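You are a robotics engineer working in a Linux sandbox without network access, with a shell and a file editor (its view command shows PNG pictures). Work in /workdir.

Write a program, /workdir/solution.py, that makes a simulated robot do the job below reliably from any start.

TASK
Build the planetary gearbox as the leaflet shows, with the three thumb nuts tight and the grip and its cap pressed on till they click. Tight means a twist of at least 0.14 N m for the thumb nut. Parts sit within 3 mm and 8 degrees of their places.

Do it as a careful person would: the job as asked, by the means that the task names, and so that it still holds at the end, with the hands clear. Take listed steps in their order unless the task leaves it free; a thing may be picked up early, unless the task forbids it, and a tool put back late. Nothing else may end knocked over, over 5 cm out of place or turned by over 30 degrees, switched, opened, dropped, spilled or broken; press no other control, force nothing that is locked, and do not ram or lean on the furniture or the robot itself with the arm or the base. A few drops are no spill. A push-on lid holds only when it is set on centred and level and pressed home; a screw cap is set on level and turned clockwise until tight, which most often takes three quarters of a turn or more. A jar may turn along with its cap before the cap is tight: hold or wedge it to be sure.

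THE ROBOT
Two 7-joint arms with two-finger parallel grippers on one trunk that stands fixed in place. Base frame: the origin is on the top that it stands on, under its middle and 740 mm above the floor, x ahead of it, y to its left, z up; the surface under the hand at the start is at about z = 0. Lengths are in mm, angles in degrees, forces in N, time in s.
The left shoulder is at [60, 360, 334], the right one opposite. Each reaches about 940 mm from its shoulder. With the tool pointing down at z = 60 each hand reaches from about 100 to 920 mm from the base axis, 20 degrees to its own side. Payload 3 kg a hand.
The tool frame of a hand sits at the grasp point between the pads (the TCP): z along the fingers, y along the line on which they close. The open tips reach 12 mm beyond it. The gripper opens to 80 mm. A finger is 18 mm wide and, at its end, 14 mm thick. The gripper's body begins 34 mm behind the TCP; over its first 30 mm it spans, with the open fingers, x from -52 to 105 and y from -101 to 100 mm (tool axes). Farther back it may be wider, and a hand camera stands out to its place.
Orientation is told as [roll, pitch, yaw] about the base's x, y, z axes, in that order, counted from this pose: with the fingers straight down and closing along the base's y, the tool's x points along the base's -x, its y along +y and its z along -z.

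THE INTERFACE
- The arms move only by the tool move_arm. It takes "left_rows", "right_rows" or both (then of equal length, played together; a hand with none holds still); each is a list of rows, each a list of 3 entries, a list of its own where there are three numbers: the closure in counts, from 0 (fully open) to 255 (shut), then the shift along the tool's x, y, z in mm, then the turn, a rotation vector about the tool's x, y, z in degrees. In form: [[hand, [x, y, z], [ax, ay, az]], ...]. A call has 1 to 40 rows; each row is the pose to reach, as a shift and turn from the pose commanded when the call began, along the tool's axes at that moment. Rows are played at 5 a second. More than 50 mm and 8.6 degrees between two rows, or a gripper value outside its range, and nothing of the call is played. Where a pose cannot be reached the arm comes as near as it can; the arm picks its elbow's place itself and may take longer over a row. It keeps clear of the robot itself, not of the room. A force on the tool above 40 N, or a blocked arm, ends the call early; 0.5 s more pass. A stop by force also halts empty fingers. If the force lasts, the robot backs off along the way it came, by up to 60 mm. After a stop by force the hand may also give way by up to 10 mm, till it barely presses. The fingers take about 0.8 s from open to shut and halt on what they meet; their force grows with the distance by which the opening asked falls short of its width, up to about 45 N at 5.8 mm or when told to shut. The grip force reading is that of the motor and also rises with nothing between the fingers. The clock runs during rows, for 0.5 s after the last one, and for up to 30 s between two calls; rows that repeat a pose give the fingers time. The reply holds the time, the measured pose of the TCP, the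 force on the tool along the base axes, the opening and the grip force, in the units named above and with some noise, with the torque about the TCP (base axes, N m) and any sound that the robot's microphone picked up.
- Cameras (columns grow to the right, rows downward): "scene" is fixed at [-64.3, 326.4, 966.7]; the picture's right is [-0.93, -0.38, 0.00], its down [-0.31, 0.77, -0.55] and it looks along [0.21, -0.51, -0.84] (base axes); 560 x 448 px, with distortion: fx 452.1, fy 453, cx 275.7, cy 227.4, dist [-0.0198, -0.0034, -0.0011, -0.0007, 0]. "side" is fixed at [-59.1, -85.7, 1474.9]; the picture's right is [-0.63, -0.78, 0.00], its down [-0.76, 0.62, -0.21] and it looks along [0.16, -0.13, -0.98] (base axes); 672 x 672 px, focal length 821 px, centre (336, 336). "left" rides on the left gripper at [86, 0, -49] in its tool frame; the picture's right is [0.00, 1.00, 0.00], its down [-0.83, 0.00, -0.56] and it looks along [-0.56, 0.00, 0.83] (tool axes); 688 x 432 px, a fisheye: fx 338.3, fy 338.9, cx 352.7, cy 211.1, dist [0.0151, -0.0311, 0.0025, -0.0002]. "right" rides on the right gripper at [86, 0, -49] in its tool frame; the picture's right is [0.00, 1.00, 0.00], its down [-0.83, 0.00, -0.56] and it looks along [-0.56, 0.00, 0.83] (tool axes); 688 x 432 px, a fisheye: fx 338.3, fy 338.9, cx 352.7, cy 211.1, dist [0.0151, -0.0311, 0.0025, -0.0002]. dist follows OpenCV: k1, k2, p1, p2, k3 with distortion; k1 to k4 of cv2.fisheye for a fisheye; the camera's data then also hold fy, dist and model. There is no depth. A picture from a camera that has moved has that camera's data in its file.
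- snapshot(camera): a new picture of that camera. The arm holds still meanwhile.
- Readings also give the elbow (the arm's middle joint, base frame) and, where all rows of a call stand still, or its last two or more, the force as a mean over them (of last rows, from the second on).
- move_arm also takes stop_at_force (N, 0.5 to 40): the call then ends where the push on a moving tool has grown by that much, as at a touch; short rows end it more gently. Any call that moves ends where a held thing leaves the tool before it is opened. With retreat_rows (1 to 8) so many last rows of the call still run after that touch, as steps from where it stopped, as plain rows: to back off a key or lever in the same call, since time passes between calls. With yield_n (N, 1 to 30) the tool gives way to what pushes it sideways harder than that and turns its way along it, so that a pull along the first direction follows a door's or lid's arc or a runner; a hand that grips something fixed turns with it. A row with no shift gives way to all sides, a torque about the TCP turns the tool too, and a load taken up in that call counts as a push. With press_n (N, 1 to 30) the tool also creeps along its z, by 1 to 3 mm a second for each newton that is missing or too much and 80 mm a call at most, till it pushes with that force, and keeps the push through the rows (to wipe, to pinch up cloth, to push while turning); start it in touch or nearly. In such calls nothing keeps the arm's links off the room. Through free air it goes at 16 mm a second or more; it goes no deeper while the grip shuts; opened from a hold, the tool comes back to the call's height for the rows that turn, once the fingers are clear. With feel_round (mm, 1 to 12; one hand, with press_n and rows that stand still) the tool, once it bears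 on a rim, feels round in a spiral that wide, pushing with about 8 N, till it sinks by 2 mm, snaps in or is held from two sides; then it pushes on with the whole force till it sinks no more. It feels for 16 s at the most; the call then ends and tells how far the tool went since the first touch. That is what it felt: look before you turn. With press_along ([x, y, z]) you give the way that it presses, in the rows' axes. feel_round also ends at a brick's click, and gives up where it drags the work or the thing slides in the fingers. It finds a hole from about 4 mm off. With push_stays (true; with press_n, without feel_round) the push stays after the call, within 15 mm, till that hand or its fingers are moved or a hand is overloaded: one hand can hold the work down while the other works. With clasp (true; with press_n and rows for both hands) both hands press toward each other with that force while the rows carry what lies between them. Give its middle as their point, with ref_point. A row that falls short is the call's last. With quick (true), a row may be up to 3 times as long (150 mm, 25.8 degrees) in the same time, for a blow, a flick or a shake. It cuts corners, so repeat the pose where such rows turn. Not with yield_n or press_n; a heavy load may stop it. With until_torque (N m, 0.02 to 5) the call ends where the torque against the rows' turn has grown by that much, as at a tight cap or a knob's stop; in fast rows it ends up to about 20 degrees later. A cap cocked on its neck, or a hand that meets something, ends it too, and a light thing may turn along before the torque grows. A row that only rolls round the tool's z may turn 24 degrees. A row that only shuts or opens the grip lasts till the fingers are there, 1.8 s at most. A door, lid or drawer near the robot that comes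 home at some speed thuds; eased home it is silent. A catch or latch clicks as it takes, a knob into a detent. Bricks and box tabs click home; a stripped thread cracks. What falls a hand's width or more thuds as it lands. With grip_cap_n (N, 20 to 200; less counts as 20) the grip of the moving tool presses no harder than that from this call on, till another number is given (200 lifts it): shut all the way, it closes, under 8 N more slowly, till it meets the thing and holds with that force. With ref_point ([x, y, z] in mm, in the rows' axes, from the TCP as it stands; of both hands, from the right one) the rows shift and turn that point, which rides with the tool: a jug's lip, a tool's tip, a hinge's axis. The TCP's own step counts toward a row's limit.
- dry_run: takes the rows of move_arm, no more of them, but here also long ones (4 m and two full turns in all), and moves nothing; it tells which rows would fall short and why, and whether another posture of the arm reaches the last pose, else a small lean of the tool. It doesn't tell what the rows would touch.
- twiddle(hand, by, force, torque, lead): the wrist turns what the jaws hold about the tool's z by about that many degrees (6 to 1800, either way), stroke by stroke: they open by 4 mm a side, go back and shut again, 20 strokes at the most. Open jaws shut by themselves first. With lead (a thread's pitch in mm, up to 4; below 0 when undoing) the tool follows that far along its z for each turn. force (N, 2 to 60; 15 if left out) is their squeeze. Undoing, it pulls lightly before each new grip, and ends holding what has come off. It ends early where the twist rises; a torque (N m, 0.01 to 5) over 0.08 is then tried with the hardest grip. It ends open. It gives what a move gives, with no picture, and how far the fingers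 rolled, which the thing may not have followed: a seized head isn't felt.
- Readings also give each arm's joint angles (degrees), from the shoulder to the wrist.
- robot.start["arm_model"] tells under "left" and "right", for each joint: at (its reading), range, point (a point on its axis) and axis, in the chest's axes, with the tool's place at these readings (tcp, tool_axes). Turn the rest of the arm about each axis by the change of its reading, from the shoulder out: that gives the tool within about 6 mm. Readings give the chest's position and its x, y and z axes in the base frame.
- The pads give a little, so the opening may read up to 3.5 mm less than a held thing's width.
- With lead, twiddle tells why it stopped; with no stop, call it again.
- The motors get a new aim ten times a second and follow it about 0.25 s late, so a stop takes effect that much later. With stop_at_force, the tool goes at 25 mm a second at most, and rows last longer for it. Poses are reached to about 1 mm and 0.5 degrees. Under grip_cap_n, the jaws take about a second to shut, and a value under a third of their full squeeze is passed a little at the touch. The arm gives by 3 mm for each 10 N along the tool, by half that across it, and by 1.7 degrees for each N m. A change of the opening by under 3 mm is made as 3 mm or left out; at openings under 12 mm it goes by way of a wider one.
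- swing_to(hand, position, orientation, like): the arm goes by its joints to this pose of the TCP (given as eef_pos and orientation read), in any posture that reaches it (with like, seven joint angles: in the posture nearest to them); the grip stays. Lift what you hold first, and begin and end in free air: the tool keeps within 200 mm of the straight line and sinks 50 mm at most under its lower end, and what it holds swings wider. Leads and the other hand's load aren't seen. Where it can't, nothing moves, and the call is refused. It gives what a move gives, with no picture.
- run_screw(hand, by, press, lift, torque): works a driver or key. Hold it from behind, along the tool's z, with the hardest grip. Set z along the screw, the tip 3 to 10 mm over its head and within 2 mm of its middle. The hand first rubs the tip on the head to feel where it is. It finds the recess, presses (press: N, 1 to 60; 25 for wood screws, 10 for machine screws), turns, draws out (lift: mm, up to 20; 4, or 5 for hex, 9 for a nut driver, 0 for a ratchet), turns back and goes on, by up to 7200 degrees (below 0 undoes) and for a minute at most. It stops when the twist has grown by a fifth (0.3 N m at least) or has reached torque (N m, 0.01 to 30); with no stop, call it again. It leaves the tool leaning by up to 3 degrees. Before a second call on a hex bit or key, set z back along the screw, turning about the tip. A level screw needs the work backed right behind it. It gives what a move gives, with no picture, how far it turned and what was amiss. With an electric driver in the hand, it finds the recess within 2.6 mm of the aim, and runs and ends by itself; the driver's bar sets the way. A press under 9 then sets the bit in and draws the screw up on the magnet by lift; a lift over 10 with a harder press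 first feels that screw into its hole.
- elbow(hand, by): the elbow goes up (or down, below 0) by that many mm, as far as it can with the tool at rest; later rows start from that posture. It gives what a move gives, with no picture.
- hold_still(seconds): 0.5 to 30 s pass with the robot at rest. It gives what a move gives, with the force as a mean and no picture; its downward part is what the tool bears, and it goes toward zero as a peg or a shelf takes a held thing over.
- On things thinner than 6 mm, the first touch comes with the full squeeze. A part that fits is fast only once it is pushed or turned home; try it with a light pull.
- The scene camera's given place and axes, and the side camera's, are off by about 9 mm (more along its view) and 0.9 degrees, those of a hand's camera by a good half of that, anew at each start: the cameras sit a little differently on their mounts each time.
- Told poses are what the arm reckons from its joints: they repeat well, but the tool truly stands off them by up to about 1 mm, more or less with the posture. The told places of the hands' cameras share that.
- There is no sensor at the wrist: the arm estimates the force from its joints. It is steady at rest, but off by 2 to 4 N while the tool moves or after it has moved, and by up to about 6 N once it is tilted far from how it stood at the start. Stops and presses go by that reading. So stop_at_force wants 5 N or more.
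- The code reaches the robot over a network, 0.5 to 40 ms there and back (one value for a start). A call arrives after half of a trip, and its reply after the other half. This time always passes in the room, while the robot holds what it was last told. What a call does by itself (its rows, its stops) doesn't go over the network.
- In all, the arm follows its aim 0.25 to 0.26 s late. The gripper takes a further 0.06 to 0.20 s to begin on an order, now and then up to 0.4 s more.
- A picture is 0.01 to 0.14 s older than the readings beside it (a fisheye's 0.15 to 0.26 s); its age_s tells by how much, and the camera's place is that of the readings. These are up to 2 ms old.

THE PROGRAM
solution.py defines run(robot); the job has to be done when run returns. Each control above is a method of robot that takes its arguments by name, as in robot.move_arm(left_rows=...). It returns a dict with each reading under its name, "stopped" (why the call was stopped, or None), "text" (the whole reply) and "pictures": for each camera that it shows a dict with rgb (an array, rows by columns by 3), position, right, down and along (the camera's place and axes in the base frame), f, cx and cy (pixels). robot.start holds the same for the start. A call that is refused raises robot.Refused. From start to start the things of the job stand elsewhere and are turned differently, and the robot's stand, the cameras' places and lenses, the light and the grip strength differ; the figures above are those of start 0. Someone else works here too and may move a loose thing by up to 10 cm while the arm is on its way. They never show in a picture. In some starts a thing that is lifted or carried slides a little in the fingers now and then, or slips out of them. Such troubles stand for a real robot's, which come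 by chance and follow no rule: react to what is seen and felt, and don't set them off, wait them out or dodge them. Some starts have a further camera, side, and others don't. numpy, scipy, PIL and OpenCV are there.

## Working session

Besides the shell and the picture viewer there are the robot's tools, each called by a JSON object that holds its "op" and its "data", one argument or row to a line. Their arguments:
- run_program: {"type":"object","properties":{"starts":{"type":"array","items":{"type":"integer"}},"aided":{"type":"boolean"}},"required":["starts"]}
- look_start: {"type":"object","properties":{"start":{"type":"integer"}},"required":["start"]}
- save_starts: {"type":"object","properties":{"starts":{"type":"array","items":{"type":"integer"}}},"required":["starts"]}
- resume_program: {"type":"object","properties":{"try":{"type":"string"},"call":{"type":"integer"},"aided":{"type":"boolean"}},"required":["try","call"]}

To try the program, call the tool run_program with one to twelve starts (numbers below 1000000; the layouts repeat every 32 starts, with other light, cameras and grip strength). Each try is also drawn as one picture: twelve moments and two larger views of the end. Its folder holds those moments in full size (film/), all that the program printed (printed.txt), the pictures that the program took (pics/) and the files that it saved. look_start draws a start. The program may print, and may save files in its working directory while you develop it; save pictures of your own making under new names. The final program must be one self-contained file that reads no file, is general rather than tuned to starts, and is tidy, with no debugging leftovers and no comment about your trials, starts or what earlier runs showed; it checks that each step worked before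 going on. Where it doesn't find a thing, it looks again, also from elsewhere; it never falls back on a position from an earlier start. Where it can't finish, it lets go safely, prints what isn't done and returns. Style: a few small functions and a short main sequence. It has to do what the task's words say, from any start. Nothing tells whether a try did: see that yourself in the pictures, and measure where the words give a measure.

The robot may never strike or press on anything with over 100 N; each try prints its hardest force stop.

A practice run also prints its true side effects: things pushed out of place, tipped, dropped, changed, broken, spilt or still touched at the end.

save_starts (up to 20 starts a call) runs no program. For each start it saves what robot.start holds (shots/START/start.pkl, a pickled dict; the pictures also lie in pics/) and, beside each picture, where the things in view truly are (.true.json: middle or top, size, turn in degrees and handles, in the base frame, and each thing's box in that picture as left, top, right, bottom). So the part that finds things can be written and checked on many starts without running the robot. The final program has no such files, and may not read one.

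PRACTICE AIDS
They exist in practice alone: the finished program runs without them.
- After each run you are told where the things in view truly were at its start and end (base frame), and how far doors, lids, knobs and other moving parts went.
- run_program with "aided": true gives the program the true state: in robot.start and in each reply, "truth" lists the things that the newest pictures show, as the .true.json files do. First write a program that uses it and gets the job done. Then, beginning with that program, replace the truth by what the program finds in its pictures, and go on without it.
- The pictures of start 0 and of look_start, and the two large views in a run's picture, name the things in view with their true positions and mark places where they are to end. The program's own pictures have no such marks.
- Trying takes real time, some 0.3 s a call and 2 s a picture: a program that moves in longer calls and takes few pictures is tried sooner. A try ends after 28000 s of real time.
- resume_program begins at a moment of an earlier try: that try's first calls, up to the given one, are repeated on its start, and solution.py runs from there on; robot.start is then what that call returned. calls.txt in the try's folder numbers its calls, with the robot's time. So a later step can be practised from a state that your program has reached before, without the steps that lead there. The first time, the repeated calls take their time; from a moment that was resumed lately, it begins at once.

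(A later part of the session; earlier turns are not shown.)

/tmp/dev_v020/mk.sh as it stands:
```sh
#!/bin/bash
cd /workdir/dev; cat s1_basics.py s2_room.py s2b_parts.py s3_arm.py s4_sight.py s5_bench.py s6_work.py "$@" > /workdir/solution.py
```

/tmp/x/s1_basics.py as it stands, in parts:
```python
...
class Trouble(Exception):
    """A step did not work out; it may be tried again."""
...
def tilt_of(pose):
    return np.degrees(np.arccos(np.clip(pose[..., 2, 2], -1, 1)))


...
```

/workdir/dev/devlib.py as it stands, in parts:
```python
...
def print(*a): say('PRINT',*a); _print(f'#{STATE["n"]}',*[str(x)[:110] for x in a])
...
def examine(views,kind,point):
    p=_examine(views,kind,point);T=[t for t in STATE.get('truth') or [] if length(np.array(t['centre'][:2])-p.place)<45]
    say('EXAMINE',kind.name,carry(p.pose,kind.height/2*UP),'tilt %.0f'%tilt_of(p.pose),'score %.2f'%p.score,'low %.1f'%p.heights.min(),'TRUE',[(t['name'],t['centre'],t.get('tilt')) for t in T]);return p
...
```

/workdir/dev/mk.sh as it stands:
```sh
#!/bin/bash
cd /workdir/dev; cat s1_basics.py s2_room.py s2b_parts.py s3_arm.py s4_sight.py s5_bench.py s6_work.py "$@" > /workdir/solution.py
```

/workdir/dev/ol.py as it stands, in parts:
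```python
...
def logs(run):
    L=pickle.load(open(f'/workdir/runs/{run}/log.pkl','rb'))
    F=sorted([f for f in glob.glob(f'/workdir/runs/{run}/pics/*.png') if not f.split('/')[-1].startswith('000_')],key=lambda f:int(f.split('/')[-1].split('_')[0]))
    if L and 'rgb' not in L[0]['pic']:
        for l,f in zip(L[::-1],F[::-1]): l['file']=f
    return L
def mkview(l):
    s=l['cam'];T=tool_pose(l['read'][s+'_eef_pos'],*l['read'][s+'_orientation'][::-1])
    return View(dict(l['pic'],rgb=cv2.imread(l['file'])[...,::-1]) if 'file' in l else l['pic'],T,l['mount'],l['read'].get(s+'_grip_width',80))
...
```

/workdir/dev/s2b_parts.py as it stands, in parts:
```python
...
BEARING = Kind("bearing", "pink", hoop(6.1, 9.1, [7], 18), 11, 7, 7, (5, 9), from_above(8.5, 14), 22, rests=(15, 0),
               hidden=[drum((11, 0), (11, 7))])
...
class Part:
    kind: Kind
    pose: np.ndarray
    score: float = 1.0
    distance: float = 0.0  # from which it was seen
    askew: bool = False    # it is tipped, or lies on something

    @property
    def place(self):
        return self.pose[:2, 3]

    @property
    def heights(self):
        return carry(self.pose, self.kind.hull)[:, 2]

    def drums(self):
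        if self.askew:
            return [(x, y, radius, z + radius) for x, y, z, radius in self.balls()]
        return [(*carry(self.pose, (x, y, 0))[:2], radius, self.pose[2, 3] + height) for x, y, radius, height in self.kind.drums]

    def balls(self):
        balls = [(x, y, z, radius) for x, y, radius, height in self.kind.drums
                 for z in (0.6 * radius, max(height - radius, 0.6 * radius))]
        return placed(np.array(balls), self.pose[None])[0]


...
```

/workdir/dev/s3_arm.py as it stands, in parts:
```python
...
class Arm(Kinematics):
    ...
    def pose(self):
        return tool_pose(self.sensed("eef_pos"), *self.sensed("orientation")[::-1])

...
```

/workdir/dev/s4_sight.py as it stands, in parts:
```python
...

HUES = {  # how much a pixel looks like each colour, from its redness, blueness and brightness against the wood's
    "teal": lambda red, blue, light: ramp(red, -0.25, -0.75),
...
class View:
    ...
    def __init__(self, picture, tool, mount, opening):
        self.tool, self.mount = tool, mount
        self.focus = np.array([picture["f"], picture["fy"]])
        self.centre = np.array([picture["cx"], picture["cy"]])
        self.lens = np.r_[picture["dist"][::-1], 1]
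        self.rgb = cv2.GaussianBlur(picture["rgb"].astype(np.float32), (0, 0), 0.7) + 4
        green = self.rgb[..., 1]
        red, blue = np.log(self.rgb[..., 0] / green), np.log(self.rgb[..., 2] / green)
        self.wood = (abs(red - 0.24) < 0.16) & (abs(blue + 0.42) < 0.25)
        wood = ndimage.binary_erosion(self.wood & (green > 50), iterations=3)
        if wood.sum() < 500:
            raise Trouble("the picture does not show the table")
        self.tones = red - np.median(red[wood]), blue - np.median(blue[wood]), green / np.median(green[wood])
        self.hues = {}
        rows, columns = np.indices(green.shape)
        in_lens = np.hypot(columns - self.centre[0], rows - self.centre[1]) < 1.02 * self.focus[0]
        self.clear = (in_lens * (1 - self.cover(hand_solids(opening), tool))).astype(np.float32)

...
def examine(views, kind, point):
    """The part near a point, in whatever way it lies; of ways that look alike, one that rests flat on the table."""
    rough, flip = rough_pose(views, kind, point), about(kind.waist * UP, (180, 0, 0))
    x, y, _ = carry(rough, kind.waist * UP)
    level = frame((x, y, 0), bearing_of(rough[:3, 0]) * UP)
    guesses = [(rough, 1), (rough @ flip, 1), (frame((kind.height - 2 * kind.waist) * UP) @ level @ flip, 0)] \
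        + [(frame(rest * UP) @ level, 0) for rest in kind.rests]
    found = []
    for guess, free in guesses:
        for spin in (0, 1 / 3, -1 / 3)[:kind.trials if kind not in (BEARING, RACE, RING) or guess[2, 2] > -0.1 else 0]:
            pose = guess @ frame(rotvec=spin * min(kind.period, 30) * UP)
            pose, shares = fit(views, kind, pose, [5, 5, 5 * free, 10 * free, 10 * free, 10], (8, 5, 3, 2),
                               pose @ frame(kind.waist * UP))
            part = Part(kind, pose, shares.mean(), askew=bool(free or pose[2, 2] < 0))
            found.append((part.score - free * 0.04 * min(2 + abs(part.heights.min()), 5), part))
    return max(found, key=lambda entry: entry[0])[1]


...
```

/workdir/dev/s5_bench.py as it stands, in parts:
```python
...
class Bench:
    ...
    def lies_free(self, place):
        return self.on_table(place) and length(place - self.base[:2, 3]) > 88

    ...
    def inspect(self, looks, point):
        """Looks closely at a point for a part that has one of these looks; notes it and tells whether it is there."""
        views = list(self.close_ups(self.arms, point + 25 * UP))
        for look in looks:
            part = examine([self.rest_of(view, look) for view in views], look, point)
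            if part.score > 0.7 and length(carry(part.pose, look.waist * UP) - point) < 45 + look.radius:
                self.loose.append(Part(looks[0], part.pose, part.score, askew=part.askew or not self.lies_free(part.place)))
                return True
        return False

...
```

```bash
cd /workdir/dev; mkdir -p old/v034; cp s[1-6]*_*.py old/v034/; python3 - <<'E'
import re
def sub(f,a,b):
    s=open(f).read(); assert s.count(a)==1,(f,a,s.count(a)); open(f,'w').write(s.replace(a,b))
sub('s4_sight.py','''        self.wood = (abs(red - 0.24) < 0.16) & (abs(blue + 0.42) < 0.25)
        wood = ndimage.binary_erosion(self.wood & (green > 50), iterations=3)
        if wood.sum() < 500:
            raise Trouble("the picture does not show the table")
        self.tones = red - np.median(red[wood]), blue - np.median(blue[wood]), green / np.median(green[wood])
''','''        self.wood = (abs(red - WOOD[0]) < 0.16) & (abs(blue - WOOD[1]) < 0.25)
        wood = ndimage.binary_erosion(self.wood & (green > 50), iterations=3)
        usual = [np.median(tone[wood]) for tone in (red, blue, green)] if wood.sum() > 500 else WOOD
        self.tones = red - usual[0], blue - usual[1], green / usual[2]
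''')
sub('s4_sight.py','''HUES = {  # how''','''WOOD = 0.24, -0.42, 150  # about the table top's redness, blueness and brightness
HUES = {  # how''')
sub('s4_sight.py','''            part = Part(kind, pose, shares.mean(), askew=bool(free or pose[2, 2] < 0))
''','''            part = Part(kind, pose, shares.mean())
''')
sub('s5_bench.py','''                self.loose.append(Part(looks[0], part.pose, part.score, askew=part.askew or not self.lies_free(part.place)))
''','''                askew = not (part.lies_flat and self.lies_free(part.place))
                self.loose.append(Part(looks[0], part.pose, part.score, askew=askew))
''')
sub('s2b_parts.py','''    def drums(self):
        if self.askew:''','''    @property
    def lies_flat(self):
        return any(abs(self.heights - self.kind.hull[:, 2] - rest).max() < 3.5 for rest in self.kind.rests)

    def drums(self):
        if self.askew:''')
E
./mk.sh; cat > t45.py <<'E'
exec(open('/workdir/dev/ol.py').read())
import sys
for run in ('034_start192','034_start208','034_start220','030_start193','030_start200'):
    L=logs(run); out=[]
    for l in L[::12]:
        if 'file' not in l: continue
        rgb=cv2.GaussianBlur(cv2.imread(l['file'])[...,::-1].astype(np.float32),(0,0),0.7)+4
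        g=rgb[...,1];r,b=np.log(rgb[...,0]/g),np.log(rgb[...,2]/g)
        w=ndimage.binary_erosion((abs(r-.24)<.16)&(abs(b+.42)<.25)&(g>50),iterations=3)
        if w.sum()>500: out.append([np.median(r[w]),np.median(b[w]),np.median(g[w])])
    if out: print(run,np.round(np.median(out,0),2),np.round(np.std(out,0),2))
E
python3 t45.py; head -5 plan.py
```

```text
034_start192 [  0.2  -0.3 107.3] [0. 0. 6.]
034_start208 [  0.2  -0.3 145.5] [ 0.   0.  19.5]
034_start220 [  0.1  -0.3 140.3] [ 0.   0.  14.9]
import sys
exec(open('/workdir/dev/off.py').read())
sys.path.insert(0,'/workdir/dev')
NAMES={'skate bearing':BEARING,'sun gear':SUN,'planet gear':PLANET,'ring gear':RING,'three-armed bridge':BRIDGE,'thumb nut':NUT,'hand grip':GRIP,'centre cap':CAP}
LAY=pickle.load(open('/workdir/dev/layouts.pkl','rb'));LAY[23]=(340,0)
```

```bash
cd /workdir/dev; cat > t46.py <<'E'
import glob,cv2,numpy as np
from scipy import ndimage
R=[]
for d in sorted(glob.glob('/workdir/runs/03[14]_*/pics')+glob.glob('/workdir/shots/*/pics')):
    for side in('left','right'):
        F=sorted(glob.glob(f'{d}/*_{side}.png'))[:6]; out=[]
        for f in F:
            rgb=cv2.GaussianBlur(cv2.imread(f)[...,::-1].astype(np.float32),(0,0),0.7)+4
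            g=rgb[...,1];r,b=np.log(rgb[...,0]/g),np.log(rgb[...,2]/g)
            w=ndimage.binary_erosion((abs(r-.24)<.16)&(abs(b+.42)<.25)&(g>50),iterations=3)
            if w.sum()>500: out.append([np.median(r[w]),np.median(b[w]),np.median(g[w]),w.mean()])
        if out: R.append(np.median(out,0))
        elif F: print('none',d,side)
R=np.array(R);np.set_printoptions(suppress=True,precision=3);print(len(R));print(np.percentile(R,[0,2,10,50,90,98,100],axis=0))
E
python3 t46.py
```

```text
112
[[  0.092  -0.422  83.691   0.008]
 [  0.115  -0.407  91.803   0.063]
 [  0.147  -0.381 106.227   0.143]
 [  0.196  -0.335 130.079   0.358]
 [  0.24   -0.284 150.205   0.467]
 [  0.26   -0.235 156.241   0.488]
 [  0.311  -0.189 175.619   0.491]]
```

```bash
cd /workdir/dev; cat > t46.py <<'E'
import glob,cv2,numpy as np
from scipy import ndimage
np.set_printoptions(suppress=True,precision=3,linewidth=200)
R=[]
for d in sorted(glob.glob('/workdir/runs/03[14]_*/pics')+glob.glob('/workdir/shots/*/pics')):
    for side in('left','right'):
        F=sorted(glob.glob(f'{d}/*_{side}.png'))[:6]; out=[]
        for f in F:
            rgb=cv2.GaussianBlur(cv2.imread(f)[...,::-1].astype(np.float32),(0,0),0.7)+4
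            g=rgb[...,1];r,b=np.log(rgb[...,0]/g),np.log(rgb[...,2]/g)
            o=[]
            for (r0,dr,b0,db) in ((.24,.16,-.42,.25),(.2,.2,-.36,.26)):
                w=ndimage.binary_erosion((abs(r-r0)<dr)&(abs(b-b0)<db)&(g>50),iterations=3)
                o+=[np.median(r[w]),np.median(b[w]),np.median(g[w]),w.mean()]
            out.append(o)
        if out: R.append((d.split('/')[3],side,np.median(out,0)))
for d,s,x in sorted(R,key=lambda e:e[2][3]/e[2][7])[:14]: print(d,s,x)
X=np.array([x for _,_,x in R]);print(np.percentile(X,[0,2,10,50,90,98,100],axis=0))
E
python3 t46.py
```

```text
5 right [  0.092  -0.277 123.632   0.008   0.06   -0.243 138.283   0.353]
31 left [  0.264  -0.414  99.775   0.114   0.11   -0.153 115.87    0.572]
27 left [  0.192  -0.387 105.666   0.158   0.037  -0.137 130.031   0.522]
15 right [  0.242  -0.189 175.619   0.261   0.242  -0.15  144.377   0.757]
20 right [  0.195  -0.233 111.786   0.292   0.149  -0.179 122.164   0.756]
24 left [  0.233  -0.386 121.162   0.23    0.104  -0.158 129.932   0.574]
13 left [  0.252  -0.392 147.185   0.273   0.143  -0.17  152.059   0.656]
0 left [  0.259  -0.409 118.79    0.264   0.131  -0.173 125.588   0.634]
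9 right [  0.204  -0.346 130.16    0.166   0.103  -0.152 139.934   0.381]
20 left [  0.311  -0.422 129.332   0.414   0.186  -0.183 129.977   0.82 ]
9 left [  0.205  -0.364 129.936   0.17    0.184  -0.329 141.743   0.31 ]
31 right [  0.233  -0.393 101.661   0.359   0.215  -0.372 109.231   0.602]
14 right [  0.24   -0.358 124.041   0.206   0.227  -0.339 129.789   0.341]
7 right [  0.194  -0.349 122.935   0.192   0.182  -0.332 129.213   0.317]
[[  0.092  -0.422  83.691   0.008   0.037  -0.395  83.502   0.049]
 [  0.115  -0.407  91.803   0.063   0.104  -0.381  94.665   0.081]
 [  0.147  -0.381 106.227   0.143   0.131  -0.352 108.446   0.204]
 [  0.196  -0.335 130.079   0.358   0.185  -0.328 132.481   0.463]
 [  0.24   -0.284 150.205   0.467   0.225  -0.243 150.521   0.568]
 [  0.26   -0.235 156.241   0.488   0.248  -0.152 154.574   0.736]
 [  0.311  -0.189 175.619   0.491   0.254  -0.137 157.282   0.82 ]]
```

```bash
cd /workdir/dev; python3 - <<'E'
def sub(f,a,b):
    s=open(f).read(); assert s.count(a)==1,(f,a,s.count(a)); open(f,'w').write(s.replace(a,b))
sub('s4_sight.py','''        self.wood = (abs(red - WOOD[0]) < 0.16) & (abs(blue - WOOD[1]) < 0.25)
        wood = ndimage.binary_erosion(self.wood & (green > 50), iterations=3)
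        usual = [np.median(tone[wood]) for tone in (red, blue, green)] if wood.sum() > 500 else WOOD
''','''        usual = WOOD
        for spread in (0.18, 0.13):
            self.wood = (abs(red - usual[0]) < spread) & (abs(blue - usual[1]) < spread)
            wood = ndimage.binary_erosion(self.wood & (green > 50), iterations=3)
            if wood.sum() > 500:
                usual = [np.median(tone[wood]) for tone in (red, blue, green)]
''')
sub('s4_sight.py','WOOD = 0.24, -0.42, 150','WOOD = 0.21, -0.35, 130')
E
./mk.sh; cat > t47.py <<'E'
import glob,cv2,numpy as np
from scipy import ndimage
np.set_printoptions(suppress=True,precision=3,linewidth=200)
R=[]
def tones(f):
    rgb=cv2.GaussianBlur(cv2.imread(f)[...,::-1].astype(np.float32),(0,0),0.7)+4
    g=rgb[...,1];return np.log(rgb[...,0]/g),np.log(rgb[...,2]/g),g
def old(r,b,g):
    m=(abs(r-.24)<.16)&(abs(b+.42)<.25);w=ndimage.binary_erosion(m&(g>50),iterations=3)
    return [np.median(t[w]) for t in (r,b,g)] if w.sum()>500 else [np.nan]*3,m
def new(r,b,g):
    u=(.21,-.35,130)
    for s in(.18,.13):
        m=(abs(r-u[0])<s)&(abs(b-u[1])<s);w=ndimage.binary_erosion(m&(g>50),iterations=3)
        if w.sum()>500:u=[np.median(t[w]) for t in (r,b,g)]
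    return u,m
for d in sorted(glob.glob('/workdir/runs/03[14]_*/pics')):
    for side in('left','right'):
        F=sorted(glob.glob(f'{d}/*_{side}.png'))[1::5][:14]
        for f in F:
            t=tones(f);(a,m),(b,n)=old(*t),new(*t)
            R.append((f,np.r_[np.subtract(b,a),m.mean(),n.mean()]))
X=np.array([x for _,x in R]);print(len(X));print(np.nanpercentile(X,[0,1,10,50,90,99,100],axis=0))
for f,x in sorted(R,key=lambda e:-np.nan_to_num(abs(e[1][:2]).sum()+abs(e[1][2])/200))[:8]: print(f,x)
for f,x in sorted(R,key=lambda e:e[1][4]/(e[1][3]+1e-3))[:5]: print(f,x)
E
python3 t47.py
```

```text
559
[[-0.016 -0.004 -1.815  0.226  0.202]
 [-0.008 -0.002 -0.665  0.34   0.363]
 [-0.    -0.001 -0.055  0.43   0.424]
 [-0.    -0.     0.142  0.563  0.551]
 [ 0.001  0.     0.696  0.781  0.777]
 [ 0.001  0.011  6.175  0.89   0.888]
 [ 0.002  0.03  20.019  0.912  0.905]]
/workdir/runs/034_start222/pics/286_left.png [-0.015  0.019 20.019  0.293  0.423]
/workdir/runs/034_start222/pics/157_left.png [-0.014  0.019 19.444  0.268  0.402]
/workdir/runs/034_start222/pics/104_left.png [-0.016  0.026 12.573  0.318  0.455]
/workdir/runs/034_start222/pics/251_left.png [-0.016  0.03  10.275  0.245  0.386]
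/workdir/runs/034_start222/pics/221_left.png [-0.008  0.012 12.233  0.427  0.552]
/workdir/runs/034_start222/pics/687_left.png [-0.013  0.016  6.848  0.378  0.507]
/workdir/runs/034_start222/pics/082_left.png [-0.006  0.01   5.687  0.413  0.523]
/workdir/runs/034_start222/pics/190_left.png [-0.008  0.008  5.497  0.286  0.376]
/workdir/runs/034_start195/pics/495_right.png [ 0.002 -0.003  1.057  0.629  0.503]
/workdir/runs/034_start195/pics/032_right.png [ 0.001 -0.002  1.641  0.536  0.429]
/workdir/runs/034_start195/pics/457_right.png [ 0.002 -0.003  1.015  0.831  0.666]
/workdir/runs/031_start212/pics/471_right.png [ 0.002 -0.004  4.646  0.594  0.484]
/workdir/runs/034_start195/pics/661_right.png [ 0.001 -0.001  0.416  0.64   0.544]
```

```bash
cd /workdir/dev; cat >> t47.py <<'E'
ims=[]
for f in ['/workdir/runs/034_start222/pics/286_left.png','/workdir/runs/034_start195/pics/495_right.png','/workdir/shots/5/pics/000_right.png']:
    t=tones(f);(a,m),(b,n)=old(*t),new(*t);im=cv2.imread(f);print(a,b)
    ims.append(np.hstack([im,im*m[...,None],im*n[...,None]]))
cv2.imwrite('/tmp/w.png',cv2.resize(np.vstack(ims),None,fx=.6,fy=.6,interpolation=cv2.INTER_AREA))
E
sed -i 's/^for d in sorted(glob.glob(.\/workdir\/runs\/03\[14\]_\*\/pics.)):/for d in sorted(glob.glob("\/workdir\/runs\/034_start222\/pics")):/' t47.py; python3 t47.py | tail -3
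```

```text
[np.float32(0.1450428), np.float32(-0.22617467), np.float32(102.70961)] [np.float32(0.12997207), np.float32(-0.2067337), np.float32(122.728516)]
[np.float32(0.2373917), np.float32(-0.4087121), np.float32(122.878784)] [np.float32(0.23908523), np.float32(-0.4112211), np.float32(123.935974)]
[np.float32(0.091530964), np.float32(-0.27672192), np.float32(123.631836)] [np.float32(0.060109504), np.float32(-0.24279523), np.float32(138.33408)]
```

View /tmp/w.png

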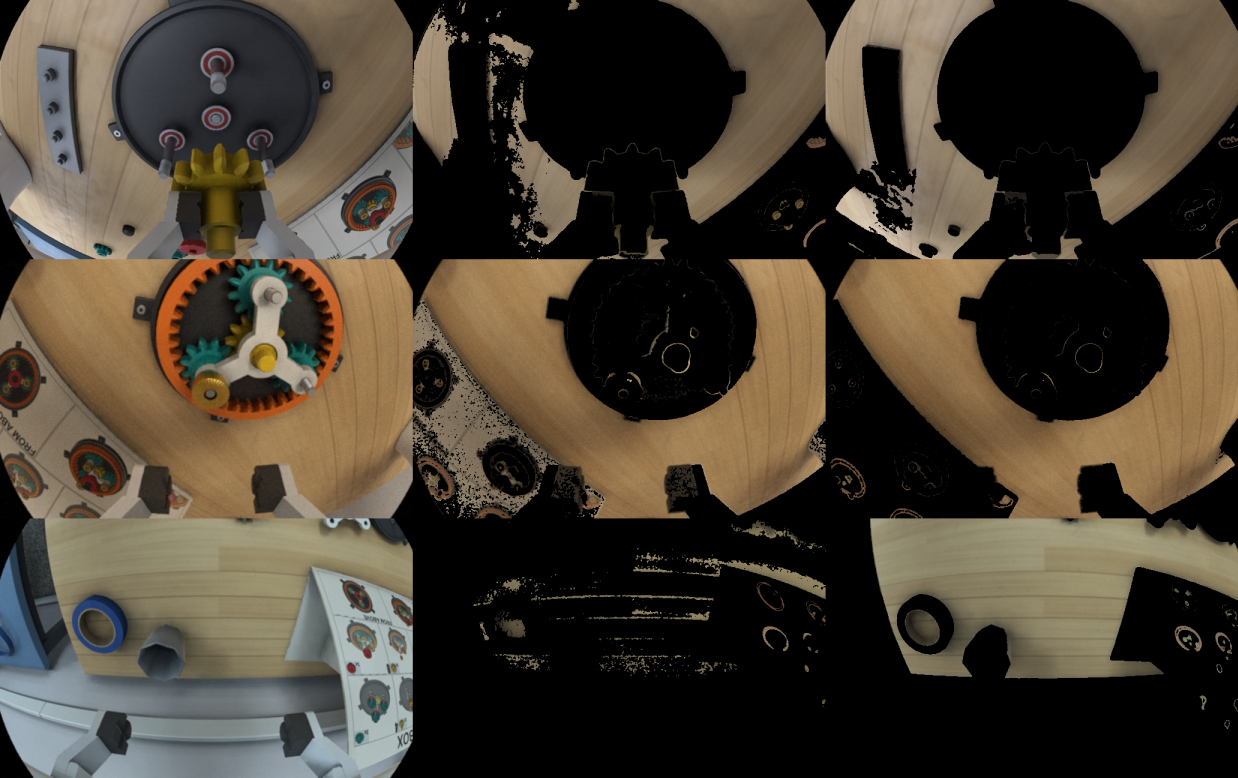

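```bash
cd /workdir/dev; cat > t48.py <<'E'
exec(open('/workdir/dev/ol.py').read())
L=logs('034_start192')
for k in (30,):
    V=[mkview(l) for l in L[k:k+3]]
    p=examine(V,BEARING,np.array([346,148,0.]));print(p.pose[:3,3],tilt_of(p.pose),p.score,p.lies_flat)
L=logs('034_start208');v=mkview(L[133]);print([np.median(t) for t in v.tones])
E
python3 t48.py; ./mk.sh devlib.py
```

```text
[346. 148.   0.] 0.0 0.8109231139744315 True
[np.float32(0.0025124587), np.float32(0.05701598), np.float32(0.18534122)]
```

{"op": "run_program", "data": {
  "starts": [208,192,300,301,302,303,304,305,306,307,308,309],
  "aided": true
}}

```text
start 208: the program ran to its end; ended at 1484 s after 821 calls; force stops 0; side effects: none; picture: runs/035_start208/film.png
truly, at the start (base frame, mm): skate bearing middle [251.0, -343.0, 19.0], turned -89.0 degrees; skate bearing middle [252.0, -379.0, 19.0], turned -89.0 degrees; skate bearing middle [252.0, -415.0, 19.0], turned -89.0 degrees; skate bearing middle [253.0, -451.0, 19.0], turned -89.0 degrees; sun gear middle [387.0, -490.0, 23.0], turned 58.0 degrees; planet gear middle [455.0, -392.0, 12.0], turned 59.0 degrees; planet gear middle [474.0, -487.0, 12.0], turned 156.0 degrees; planet gear middle [193.0, -208.0, 12.0], turned 53.0 degrees; ring gear middle [184.0, -59.0, 8.0], turned 17.0 degrees; three-armed bridge middle [385.0, 9.0, 13.0], turned -124.0 degrees; thumb nut middle [289.0, 168.0, 7.0], turned -35.0 degrees; thumb nut middle [156.0, 146.0, 7.0], turned 149.0 degrees; thumb nut middle [374.0, 187.0, 7.0], turned -143.0 degrees; hand grip middle [54.0, -510.0, 18.0], turned -113.0 degrees; centre cap middle [172.0, -368.0, 8.0], turned 114.0 degrees; gearbox leaflet middle [630.0, -234.0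, 133.0], turned -89.0 degrees
truly, at the end (base frame, mm): skate bearing middle [382.0, -200.0, 18.0], turned 13.0 degrees; skate bearing middle [319.0, -163.0, 18.0], turned 44.0 degrees; skate bearing middle [340.0, -200.0, 18.0], turned -89.0 degrees; skate bearing middle [319.0, -236.0, 18.0], turned -58.0 degrees; sun gear middle [340.0, -200.0, 36.0], turned 150.0 degrees; planet gear middle [382.0, -200.0, 26.0], turned 61.0 degrees; planet gear middle [319.0, -236.0, 26.0], turned 150.0 degrees; planet gear middle [319.0, -164.0, 26.0], turned 89.0 degrees; ring gear middle [340.0, -200.0, 20.0], turned 60.0 degrees; three-armed bridge middle [350.0, -200.0, 34.0], turned -90.0 degrees; thumb nut middle [319.0, -164.0, 54.0], turned -94.0 degrees; thumb nut middle [319.0, -236.0, 54.0], turned -14.0 degrees; thumb nut middle [382.0, -200.0, 54.0], turned -155.0 degrees; hand grip middle [340.0, -200.0, 65.0], turned 30.0 degrees; centre cap middle [340.0, -200.0, 83.0], turned 116.0 degrees
#814 built

start 192: the program ran to its end; ended at 1557 s after 926 calls; force stops 0; side effects: none; picture: runs/035_start192/film.png
truly, at the start (base frame, mm): skate bearing middle [340.0, -405.0, 19.0], turned -126.0 degrees; skate bearing middle [319.0, -434.0, 19.0], turned -126.0 degrees; skate bearing middle [298.0, -463.0, 19.0], turned -126.0 degrees; skate bearing middle [277.0, -493.0, 19.0], turned -126.0 degrees; sun gear middle [433.0, -442.0, 23.0], turned -86.0 degrees; planet gear middle [158.0, -186.0, 12.0], turned -99.0 degrees; planet gear middle [128.0, -560.0, 12.0], turned 65.0 degrees; planet gear middle [468.0, -115.0, 12.0], turned -98.0 degrees; ring gear middle [284.0, -42.0, 8.0], turned -90.0 degrees; three-armed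 bridge middle [464.0, 55.0, 13.0], turned 149.0 degrees; thumb nut middle [211.0, 238.0, 7.0], turned -95.0 degrees; thumb nut middle [104.0, -109.0, 7.0], turned 113.0 degrees; thumb nut middle [141.0, 5.0, 7.0], turned 150.0 degrees; hand grip middle [445.0, -580.0, 18.0], turned -3.0 degrees; centre cap middle [484.0, -221.0, 8.0], turned -61.0 degrees; gearbox leaflet middle [641.0, -93.0, 133.0], turned -91.0 degrees
truly, at the end (base frame, mm): skate bearing middle [340.0, -200.0, 18.0], turned -82.0 degrees; skate bearing middle [382.0, -200.0, 18.0], turned 69.0 degrees; skate bearing middle [319.0, -164.0, 18.0], turned -45.0 degrees; skate bearing middle [319.0, -236.0, 18.0], turned -10.0 degrees; sun gear middle [340.0, -200.0, 36.0], turned -61.0 degrees; planet gear middle [319.0, -164.0, 26.0], turned -60.0 degrees; planet gear middle [319.0, -236.0, 26.0], turned 119.0 degrees; planet gear middle [382.0, -200.0, 26.0], turned -88.0 degrees; ring gear middle [339.0, -200.0, 20.0], turned -100.0 degrees; three-armed bridge middle [335.0, -210.0, 34.0], turned 150.0 degrees; thumb nut middle [319.0, -236.0, 54.0], turned -170.0 degrees; thumb nut middle [382.0, -200.0, 54.0], turned 157.0 degrees; thumb nut middle [319.0, -164.0, 54.0], turned -148.0 degrees; hand grip middle [340.0, -200.0, 65.0], turned 30.0 degrees; centre cap middle [340.0, -200.0, 83.0], turned -76.0 degrees
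#486 Trying again, since the planet gear does not go into its place.
#924 built

start 300: the program ran to its end; ended at 1197 s after 675 calls; force stops 0; side effects: none; picture: runs/035_start300/film.png
truly, at the start (base frame, mm): skate bearing middle [117.0, -50.0, 19.0], turned -90.0 degrees; skate bearing middle [117.0, -86.0, 19.0], turned -90.0 degrees; skate bearing middle [117.0, -122.0, 19.0], turned -90.0 degrees; skate bearing middle [116.0, -158.0, 19.0], turned -90.0 degrees; sun gear middle [449.0, -15.0, 23.0], turned -131.0 degrees; planet gear middle [399.0, -256.0, 12.0], turned -63.0 degrees; planet gear middle [165.0, -263.0, 12.0], turned -72.0 degrees; planet gear middle [221.0, -53.0, 12.0], turned 89.0 degrees; ring gear middle [232.0, 206.0, 8.0], turned -167.0 degrees; three-armed bridge middle [458.0, 105.0, 13.0], turned 106.0 degrees; thumb nut middle [179.0, 75.0, 7.0], turned -116.0 degrees; thumb nut middle [359.0, 120.0, 7.0], turned -56.0 degrees; thumb nut middle [269.0, 416.0, 7.0], turned -76.0 degrees; hand grip middle [410.0, -372.0, 18.0], turned 9.0 degrees; centre cap middle [471.0, -298.0, 8.0], turned -125.0 degrees; gearbox leaflet middle [636.0, 17.0, 133.0], turned -89.0 degrees
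truly, at the end (base frame, mm): skate bearing middle [319.0, -37.0, 18.0], turned -87.0 degrees; skate bearing middle [340.0, 0.0, 18.0], turned -59.0 degrees; skate bearing middle [382.0, 0.0, 18.0], turned -46.0 degrees; skate bearing middle [319.0, 36.0, 18.0], turned -56.0 degrees; sun gear middle [340.0, 0.0, 36.0], turned -150.0 degrees; planet gear middle [319.0, 36.0, 26.0], turned -59.0 degrees; planet gear middle [319.0, -37.0, 26.0], turned -150.0 degrees; planet gear middle [382.0, 0.0, 26.0], turned 149.0 degrees; ring gear middle [339.0, -1.0, 20.0], turned 160.0 degrees; three-armed bridge middle [335.0, -9.0, 34.0], turned 150.0 degrees; thumb nut middle [319.0, 36.0, 54.0], turned -117.0 degrees; thumb nut middle [382.0, 0.0, 54.0], turned -56.0 degrees; thumb nut middle [319.0, -36.0, 54.0], turned -164.0 degrees; hand grip middle [340.0, 0.0, 65.0], turned 90.0 degrees; centre cap middle [340.0, 0.0, 83.0], turned -80.0 degrees
#673 built

start 301: the program ran to its end; ended at 1260 s after 699 calls; force stops 2, the hardest at 40 N; side effects: none; picture: runs/035_start301/film.png
truly, at the start (base frame, mm): skate bearing middle [255.0, -278.0, 19.0], turned -90.0 degrees; skate bearing middle [255.0, -314.0, 19.0], turned -90.0 degrees; skate bearing middle [256.0, -350.0, 19.0], turned -90.0 degrees; skate bearing middle [256.0, -386.0, 19.0], turned -90.0 degrees; sun gear middle [159.0, -63.0, 23.0], turned 97.0 degrees; planet gear middle [208.0, -470.0, 12.0], turned 48.0 degrees; planet gear middle [492.0, -423.0, 12.0], turned 47.0 degrees; planet gear middle [371.0, -341.0, 12.0], turned -165.0 degrees; ring gear middle [298.0, 84.0, 8.0], turned -170.0 degrees; three-armed bridge middle [466.0, -49.0, 13.0],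 turned 96.0 degrees; thumb nut middle [135.0, 240.0, 7.0], turned -14.0 degrees; thumb nut middle [478.0, 201.0, 7.0], turned 168.0 degrees; thumb nut middle [97.0, 62.0, 7.0], turned -112.0 degrees; hand grip middle [457.0, -540.0, 18.0], turned 54.0 degrees; centre cap middle [153.0, -192.0, 8.0], turned 127.0 degrees; gearbox leaflet middle [630.0, -126.0, 133.0], turned -90.0 degrees
truly, at the end (base frame, mm): skate bearing middle [340.0, -100.0, 18.0], turned -45.0 degrees; skate bearing middle [382.0, -100.0, 18.0], turned -12.0 degrees; skate bearing middle [319.0, -136.0, 18.0], turned -30.0 degrees; skate bearing middle [319.0, -64.0, 18.0], turned -75.0 degrees; sun gear middle [340.0, -100.0, 36.0], turned 120.0 degrees; planet gear middle [319.0, -137.0, 26.0], turned 149.0 degrees; planet gear middle [319.0, -64.0, 26.0], turned 150.0 degrees; planet gear middle [383.0, -100.0, 26.0], turned -119.0 degrees; ring gear middle [340.0, -100.0, 20.0], turned -150.0 degrees; three-armed bridge middle [335.0, -91.0, 34.0], turned 30.0 degrees; thumb nut middle [319.0, -136.0, 54.0], turned 1.0 degrees; thumb nut middle [382.0, -100.0, 54.0], turned 138.0 degrees; thumb nut middle [319.0, -64.0, 54.0], turned 128.0 degrees; hand grip middle [340.0, -100.0, 65.0], turned 150.0 degrees; centre cap middle [340.0, -100.0, 83.0], turned 142.0 degrees
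#694 built

start 302: the program ran to its end; ended at 1235 s after 688 calls; force stops 0; side effects: none; picture: runs/035_start302/film.png
truly, at the start (base frame, mm): skate bearing middle [161.0, -48.0, 19.0], turned -87.0 degrees; skate bearing middle [163.0, -84.0, 19.0], turned -87.0 degrees; skate bearing middle [165.0, -120.0, 19.0], turned -87.0 degrees; skate bearing middle [167.0, -156.0, 19.0], turned -87.0 degrees; sun gear middle [110.0, 72.0, 23.0], turned -23.0 degrees; planet gear middle [78.0, -208.0, 12.0], turned -15.0 degrees; planet gear middle [500.0, -164.0, 12.0], turned 125.0 degrees; planet gear middle [346.0, -237.0, 12.0], turned 70.0 degrees; ring gear middle [319.0, 490.0, 8.0], turned 7.0 degrees; three-armed bridge middle [280.0, 194.0, 13.0], turned -153.0 degrees; thumb nut middle [198.0, 391.0, 7.0], turned -75.0 degrees; thumb nut middle [83.0, 165.0, 7.0], turned 172.0 degrees; thumb nut middle [171.0, 215.0, 7.0], turned -118.0 degrees; hand grip middle [303.0, -147.0, 18.0], turned 115.0 degrees; centre cap middle [365.0, -154.0, 8.0], turned -69.0 degrees; gearbox leaflet middle [555.0, 149.0, 133.0], turned -89.0 degrees
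truly, at the end (base frame, mm): skate bearing middle [332.0, 50.0, 18.0], turned -57.0 degrees; skate bearing middle [290.0, 50.0, 18.0], turned -72.0 degrees; skate bearing middle [269.0, 86.0, 18.0], turned -56.0 degrees; skate bearing middle [269.0, 14.0, 18.0], turned -79.0 degrees; sun gear middle [290.0, 50.0, 36.0], turned -150.0 degrees; planet gear middle [269.0, 14.0, 26.0], turned 0.0 degrees; planet gear middle [332.0, 50.0, 26.0], turned 90.0 degrees; planet gear middle [269.0, 86.0, 26.0], turned 90.0 degrees; ring gear middle [290.0, 51.0, 20.0], turned 20.0 degrees; three-armed bridge middle [285.0, 41.0, 34.0], turned 150.0 degrees; thumb nut middle [269.0, 14.0, 54.0], turned -17.0 degrees; thumb nut middle [269.0, 86.0, 54.0], turned 123.0 degrees; thumb nut middle [332.0, 50.0, 54.0], turned -162.0 degrees; hand grip middle [290.0, 50.0, 65.0], turned 120.0 degrees; centre cap middle [290.0, 50.0, 83.0], turned -70.0 degrees
#686 built

start 303: the program ran to its end; ended at 1322 s after 751 calls; force stops 0; side effects: none; picture: runs/035_start303/film.png
truly, at the start (base frame, mm): skate bearing middle [191.0, -95.0, 19.0], turned -94.0 degrees; skate bearing middle [188.0, -131.0, 19.0], turned -94.0 degrees; skate bearing middle [186.0, -167.0, 19.0], turned -94.0 degrees; skate bearing middle [183.0, -203.0, 19.0], turned -94.0 degrees; sun gear middle [69.0, 141.0, 23.0], turned 144.0 degrees; planet gear middle [358.0, -186.0, 12.0], turned 103.0 degrees; planet gear middle [360.0, -94.0, 12.0], turned 123.0 degrees; planet gear middle [54.0, -202.0, 12.0], turned 174.0 degrees; ring gear middle [257.0, 282.0, 8.0], turned -7.0 degrees; three-armed bridge middle [468.0, 303.0, 13.0], turned -65.0 degrees; thumb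 nut middle [100.0, 225.0, 7.0], turned -169.0 degrees; thumb nut middle [307.0, 414.0, 7.0], turned -132.0 degrees; thumb nut middle [439.0, 433.0, 7.0], turned 157.0 degrees; hand grip middle [76.0, -106.0, 18.0], turned -65.0 degrees; centre cap middle [164.0, -273.0, 8.0], turned -162.0 degrees; gearbox leaflet middle [569.0, -15.0, 133.0], turned -87.0 degrees
truly, at the end (base frame, mm): skate bearing middle [290.0, 50.0, 18.0], turned -79.0 degrees; skate bearing middle [332.0, 50.0, 18.0], turned -51.0 degrees; skate bearing middle [269.0, 86.0, 18.0], turned -63.0 degrees; skate bearing middle [269.0, 14.0, 18.0], turned -78.0 degrees; sun gear middle [291.0, 50.0, 36.0], turned 90.0 degrees; planet gear middle [269.0, 86.0, 26.0], turned -178.0 degrees; planet gear middle [332.0, 50.0, 26.0], turned 89.0 degrees; planet gear middle [269.0, 14.0, 26.0], turned 150.0 degrees; ring gear middle [289.0, 49.0, 20.0], turned -30.0 degrees; three-armed bridge middle [301.0, 50.0, 34.0], turned -90.0 degrees; thumb nut middle [269.0, 14.0, 54.0], turned -119.0 degrees; thumb nut middle [269.0, 86.0, 54.0], turned -55.0 degrees; thumb nut middle [332.0, 50.0, 54.0], turned 95.0 degrees; hand grip middle [291.0, 50.0, 65.0], turned 89.0 degrees; centre cap middle [291.0, 50.0, 83.0], turned -132.0 degrees
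#745 built

start 304: the program ran to its end; ended at 1491 s after 857 calls; force stops 0; side effects: none; picture: runs/035_start304/film.png
truly, at the start (base frame, mm): skate bearing middle [252.0, -343.0, 19.0], turned -89.0 degrees; skate bearing middle [252.0, -379.0, 19.0], turned -89.0 degrees; skate bearing middle [253.0, -415.0, 19.0], turned -89.0 degrees; skate bearing middle [253.0, -451.0, 19.0], turned -89.0 degrees; sun gear middle [387.0, -490.0, 23.0], turned 58.0 degrees; planet gear middle [455.0, -392.0, 12.0], turned 59.0 degrees; planet gear middle [474.0, -487.0, 12.0], turned 156.0 degrees; planet gear middle [193.0, -208.0, 12.0], turned 53.0 degrees; ring gear middle [184.0, -59.0, 8.0], turned 17.0 degrees; three-armed bridge middle [385.0, 10.0, 13.0], turned -124.0 degrees; thumb nut middle [289.0, 168.0, 7.0], turned -35.0 degrees; thumb nut middle [156.0, 146.0, 7.0], turned 149.0 degrees; thumb nut middle [374.0, 187.0, 7.0], turned -143.0 degrees; hand grip middle [54.0, -510.0, 18.0], turned -113.0 degrees; centre cap middle [172.0, -368.0, 8.0], turned 114.0 degrees; gearbox leaflet middle [630.0, -234.0, 133.0], turned -89.0 degrees
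truly, at the end (base frame, mm): skate bearing middle [382.0, -200.0, 18.0], turned 1.0 degrees; skate bearing middle [319.0, -163.0, 18.0], turned 49.0 degrees; skate bearing middle [340.0, -200.0, 18.0], turned -87.0 degrees; skate bearing middle [319.0, -237.0, 18.0], turned -57.0 degrees; sun gear middle [340.0, -200.0, 36.0], turned 151.0 degrees; planet gear middle [382.0, -200.0, 26.0], turned 61.0 degrees; planet gear middle [319.0, -237.0, 26.0], turned 119.0 degrees; planet gear middle [319.0, -164.0, 26.0], turned 90.0 degrees; ring gear middle [340.0, -199.0, 20.0], turned 60.0 degrees; three-armed bridge middle [351.0, -200.0, 34.0], turned -90.0 degrees; thumb nut middle [319.0, -164.0, 54.0], turned -96.0 degrees; thumb nut middle [319.0, -236.0, 54.0], turned -15.0 degrees; thumb nut middle [382.0, -200.0, 54.0], turned -153.0 degrees; hand grip middle [340.0, -200.0, 65.0], turned 28.0 degrees; centre cap middle [340.0, -200.0, 83.0], turned 101.0 degrees
#408 Trying again, since stopped in row 4 (right hand): the held thing left the tool; the commanded pose is now the
#851 built

start 305: the program ran to its end; ended at 1170 s after 642 calls; force stops 0; side effects: none; picture: runs/035_start305/film.png
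truly, at the start (base frame, mm): skate bearing middle [356.0, -41.0, 19.0], turned -107.0 degrees; skate bearing middle [345.0, -76.0, 19.0], turned -107.0 degrees; skate bearing middle [334.0, -110.0, 19.0], turned -107.0 degrees; skate bearing middle [323.0, -144.0, 19.0], turned -107.0 degrees; sun gear middle [481.0, -202.0, 23.0], turned 89.0 degrees; planet gear middle [426.0, -28.0, 12.0], turned -180.0 degrees; planet gear middle [320.0, -254.0, 12.0], turned -65.0 degrees; planet gear middle [41.0, -88.0, 12.0], turned 161.0 degrees; ring gear middle [293.0, 328.0, 8.0], turned -89.0 degrees; three-armed bridge middle [445.0, 233.0, 13.0], turned -115.0 degrees; thumb nut middle [157.0, 131.0, 7.0], turned 30.0 degrees; thumb nut middle [355.0, 465.0, 7.0], turned -138.0 degrees; thumb nut middle [503.0, 138.0, 7.0], turned 21.0 degrees; hand grip middle [171.0, -250.0, 18.0], turned -125.0 degrees; centre cap middle [537.0, -246.0, 8.0], turned -3.0 degrees; gearbox leaflet middle [643.0, 110.0, 133.0], turned -89.0 degrees
truly, at the end (base frame, mm): skate bearing middle [340.0, 100.0, 18.0], turned -106.0 degrees; skate bearing middle [382.0, 100.0, 18.0], turned -78.0 degrees; skate bearing middle [319.0, 136.0, 18.0], turned -78.0 degrees; skate bearing middle [319.0, 64.0, 18.0], turned -123.0 degrees; sun gear middle [340.0, 100.0, 36.0], turned 90.0 degrees; planet gear middle [382.0, 100.0, 26.0], turned -152.0 degrees; planet gear middle [319.0, 136.0, 26.0], turned -58.0 degrees; planet gear middle [319.0, 63.0, 26.0], turned -30.0 degrees; ring gear middle [340.0, 99.0, 20.0], turned -110.0 degrees; three-armed bridge middle [351.0, 100.0, 34.0], turned -90.0 degrees; thumb nut middle [382.0, 100.0, 54.0], turned 1.0 degrees; thumb nut middle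 [319.0, 64.0, 54.0], turned 116.0 degrees; thumb nut middle [319.0, 136.0, 54.0], turned 87.0 degrees; hand grip middle [340.0, 100.0, 65.0], turned -60.0 degrees; centre cap middle [340.0, 100.0, 83.0], turned -3.0 degrees
#639 built

start 306: the program ran to its end; ended at 1159 s after 632 calls; force stops 1, the hardest at 40 N; side effects: none; picture: runs/035_start306/film.png
truly, at the start (base frame, mm): skate bearing middle [270.0, -127.0, 19.0], turned -118.0 degrees; skate bearing middle [253.0, -159.0, 19.0], turned -118.0 degrees; skate bearing middle [237.0, -191.0, 19.0], turned -118.0 degrees; skate bearing middle [220.0, -223.0, 19.0], turned -118.0 degrees; sun gear middle [422.0, -77.0, 23.0], turned 41.0 degrees; planet gear middle [228.0, -378.0, 12.0], turned -67.0 degrees; planet gear middle [413.0, -214.0, 12.0], turned -128.0 degrees; planet gear middle [115.0, -148.0, 12.0], turned 169.0 degrees; ring gear middle [154.0, 148.0, 8.0], turned 177.0 degrees; three-armed bridge middle [317.0, 125.0, 13.0], turned -162.0 degrees; thumb nut middle [312.0, 256.0, 7.0], turned 46.0 degrees; thumb nut middle [398.0, 285.0, 7.0], turned -100.0 degrees; thumb nut middle [279.0, 311.0, 7.0], turned -2.0 degrees; hand grip middle [139.0, 8.0, 18.0], turned 129.0 degrees; centre cap middle [397.0, -327.0, 8.0], turned 148.0 degrees; printed pot middle [610.0, -420.0, 35.0], turned -90.0 degrees
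truly, at the end (base frame, mm): skate bearing middle [290.0, 0.0, 18.0], turned -88.0 degrees; skate bearing middle [332.0, 0.0, 18.0], turned -81.0 degrees; skate bearing middle [269.0, 37.0, 18.0], turned -87.0 degrees; skate bearing middle [269.0, -36.0, 18.0], turned -103.0 degrees; sun gear middle [290.0, 0.0, 36.0], turned 30.0 degrees; planet gear middle [269.0, -36.0, 26.0], turned 30.0 degrees; planet gear middle [269.0, 36.0, 26.0], turned -119.0 degrees; planet gear middle [332.0, 0.0, 26.0], turned -120.0 degrees; ring gear middle [289.0, -1.0, 20.0], turned 140.0 degrees; three-armed bridge middle [285.0, -10.0, 34.0], turned 150.0 degrees; thumb nut middle [332.0, 0.0, 54.0], turned 18.0 degrees; thumb nut middle [269.0, 36.0, 54.0], turned -84.0 degrees; thumb nut middle [269.0, -36.0, 54.0], turned -31.0 degrees; hand grip middle [290.0, 0.0, 65.0], turned 180.0 degrees; centre cap middle [290.0, 0.0, 83.0], turned 163.0 degrees
#500 Trying again, since the thumb nut is not between the fingers.
#628 built

start 307: the program ran to its end; ended at 1337 s after 744 calls; force stops 0; side effects: none; picture: runs/035_start307/film.png
truly, at the start (base frame, mm): skate bearing middle [161.0, -223.0, 19.0], turned -54.0 degrees; skate bearing middle [182.0, -252.0, 19.0], turned -54.0 degrees; skate bearing middle [203.0, -281.0, 19.0], turned -54.0 degrees; skate bearing middle [225.0, -310.0, 19.0], turned -54.0 degrees; sun gear middle [344.0, -505.0, 23.0], turned 133.0 degrees; planet gear middle [410.0, -309.0, 12.0], turned -142.0 degrees; planet gear middle [285.0, -394.0, 12.0], turned 157.0 degrees; planet gear middle [170.0, -83.0, 12.0], turned -51.0 degrees; ring gear middle [189.0, 107.0, 8.0], turned -126.0 degrees;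 three-armed bridge middle [383.0, 67.0, 13.0], turned -129.0 degrees; thumb nut middle [184.0, 305.0, 7.0], turned -116.0 degrees; thumb nut middle [532.0, 279.0, 7.0], turned -74.0 degrees; thumb nut middle [281.0, 297.0, 7.0], turned -162.0 degrees; hand grip middle [431.0, -140.0, 18.0], turned 10.0 degrees; centre cap middle [359.0, -410.0, 8.0], turned -119.0 degrees; gearbox leaflet middle [635.0, 31.0, 133.0], turned -90.0 degrees
truly, at the end (base frame, mm): skate bearing middle [382.0, -50.0, 18.0], turned -12.0 degrees; skate bearing middle [319.0, -86.0, 18.0], turned -8.0 degrees; skate bearing middle [319.0, -14.0, 18.0], turned 55.0 degrees; skate bearing middle [340.0, -50.0, 18.0], turned 80.0 degrees; sun gear middle [340.0, -50.0, 36.0], turned -151.0 degrees; planet gear middle [382.0, -50.0, 26.0], turned -151.0 degrees; planet gear middle [319.0, -86.0, 26.0], turned 124.0 degrees; planet gear middle [319.0, -14.0, 26.0], turned -30.0 degrees; ring gear middle [340.0, -50.0, 20.0], turned -50.0 degrees; three-armed bridge middle [351.0, -50.0, 34.0], turned -90.0 degrees; thumb nut middle [319.0, -86.0, 54.0], turned -133.0 degrees; thumb nut middle [319.0, -14.0, 54.0], turned -147.0 degrees; thumb nut middle [382.0, -50.0, 54.0], turned 155.0 degrees; hand grip middle [340.0, -50.0, 65.0], turned 90.0 degrees; centre cap middle [340.0, -50.0, 83.0], turned 151.0 degrees
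#370 Trying again, since the ring gear has tipped in the fingers.
#737 built

start 308: the program ran to its end; ended at 1518 s after 890 calls; force stops 0; side effects: none; picture: runs/035_start308/film.png
truly, at the start (base frame, mm): skate bearing middle [202.0, -19.0, 19.0], turned -92.0 degrees; skate bearing middle [201.0, -55.0, 19.0], turned -92.0 degrees; skate bearing middle [200.0, -91.0, 19.0], turned -92.0 degrees; skate bearing middle [198.0, -127.0, 19.0], turned -92.0 degrees; sun gear middle [412.0, -147.0, 23.0], turned 37.0 degrees; planet gear middle [380.0, -253.0, 12.0], turned -170.0 degrees; planet gear middle [149.0, 127.0, 12.0], turned -157.0 degrees; planet gear middle [152.0, -228.0, 12.0], turned 72.0 degrees; ring gear middle [280.0, 279.0, 8.0], turned -95.0 degrees; three-armed bridge middle [446.0, 26.0, 13.0], turned 132.0 degrees; thumb nut middle [411.0, 382.0, 7.0], turned 179.0 degrees; thumb nut middle [262.0, 438.0, 7.0], turned 138.0 degrees; thumb nut middle [346.0, 453.0, 7.0], turned 123.0 degrees; hand grip middle [417.0, 186.0, 18.0], turned 100.0 degrees; centre cap middle [302.0, -222.0, 8.0], turned 130.0 degrees; gearbox leaflet middle [643.0, 38.0, 133.0], turned -90.0 degrees
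truly, at the end (base frame, mm): skate bearing middle [340.0, 100.0, 18.0], turned -88.0 degrees; skate bearing middle [382.0, 100.0, 18.0], turned -98.0 degrees; skate bearing middle [319.0, 136.0, 18.0], turned -57.0 degrees; skate bearing middle [319.0, 64.0, 18.0], turned -91.0 degrees; sun gear middle [340.0, 100.0, 36.0], turned 29.0 degrees; planet gear middle [382.0, 100.0, 26.0], turned -121.0 degrees; planet gear middle [319.0, 136.0, 26.0], turned 151.0 degrees; planet gear middle [319.0, 63.0, 26.0], turned 90.0 degrees; ring gear middle [340.0, 99.0, 20.0], turned -120.0 degrees; three-armed bridge middle [335.0, 91.0, 34.0], turned 150.0 degrees; thumb nut middle [382.0, 100.0, 54.0], turned 135.0 degrees; thumb nut middle [319.0, 64.0, 54.0], turned -102.0 degrees; thumb nut middle [319.0, 136.0, 54.0], turned -144.0 degrees; hand grip middle [340.0, 100.0, 65.0], turned 90.0 degrees; centre cap middle [340.0, 100.0, 83.0], turned 145.0 degrees
#309 Trying again, since stopped (right hand): the held thing left the tool; the commanded pose is now the measured
#881 built

start 309: the program ran to its end; ended at 1198 s after 696 calls; force stops 0; side effects: none; picture: runs/035_start309/film.png
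truly, at the start (base frame, mm): skate bearing middle [245.0, -26.0, 19.0], turned -61.0 degrees; skate bearing middle [263.0, -57.0, 19.0], turned -61.0 degrees; skate bearing middle [280.0, -89.0, 19.0], turned -61.0 degrees; skate bearing middle [297.0, -121.0, 19.0], turned -61.0 degrees; sun gear middle [173.0, 118.0, 23.0], turned 12.0 degrees; planet gear middle [95.0, 42.0, 12.0], turned -65.0 degrees; planet gear middle [190.0, -221.0, 12.0], turned 127.0 degrees; planet gear middle [458.0, -97.0, 12.0], turned -1.0 degrees; ring gear middle [274.0, 319.0, 8.0], turned 59.0 degrees; three-armed bridge middle [457.0, 270.0, 13.0], turned -80.0 degrees; thumb nut middle [298.0, 514.0, 7.0], turned 17.0 degrees; thumb nut middle [111.0, 461.0, 7.0], turned -2.0 degrees; thumb nut middle [548.0, 321.0, 7.0], turned 175.0 degrees; hand grip middle [399.0, -202.0, 18.0], turned 140.0 degrees; centre cap middle [452.0, 117.0, 8.0], turned 100.0 degrees; gearbox leaflet middle [620.0, 27.0, 133.0], turned -90.0 degrees
truly, at the end (base frame, mm): skate bearing middle [382.0, 100.0, 18.0], turned -32.0 degrees; skate bearing middle [319.0, 136.0, 18.0], turned -33.0 degrees; skate bearing middle [340.0, 100.0, 18.0], turned -60.0 degrees; skate bearing middle [319.0, 64.0, 18.0], turned -76.0 degrees; sun gear middle [340.0, 100.0, 36.0], turned -60.0 degrees; planet gear middle [319.0, 63.0, 26.0], turned -120.0 degrees; planet gear middle [319.0, 136.0, 26.0], turned -179.0 degrees; planet gear middle [382.0, 100.0, 26.0], turned -1.0 degrees; ring gear middle [340.0, 99.0, 20.0], turned 40.0 degrees; three-armed bridge middle [351.0, 100.0, 34.0], turned -90.0 degrees; thumb nut middle [319.0, 136.0, 54.0], turned 96.0 degrees; thumb nut middle [319.0, 64.0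, 54.0], turned -74.0 degrees; thumb nut middle [382.0, 100.0, 54.0], turned 161.0 degrees; hand grip middle [340.0, 100.0, 65.0], turned -150.0 degrees; centre cap middle [340.0, 100.0, 83.0], turned 84.0 degrees
#694 built
```

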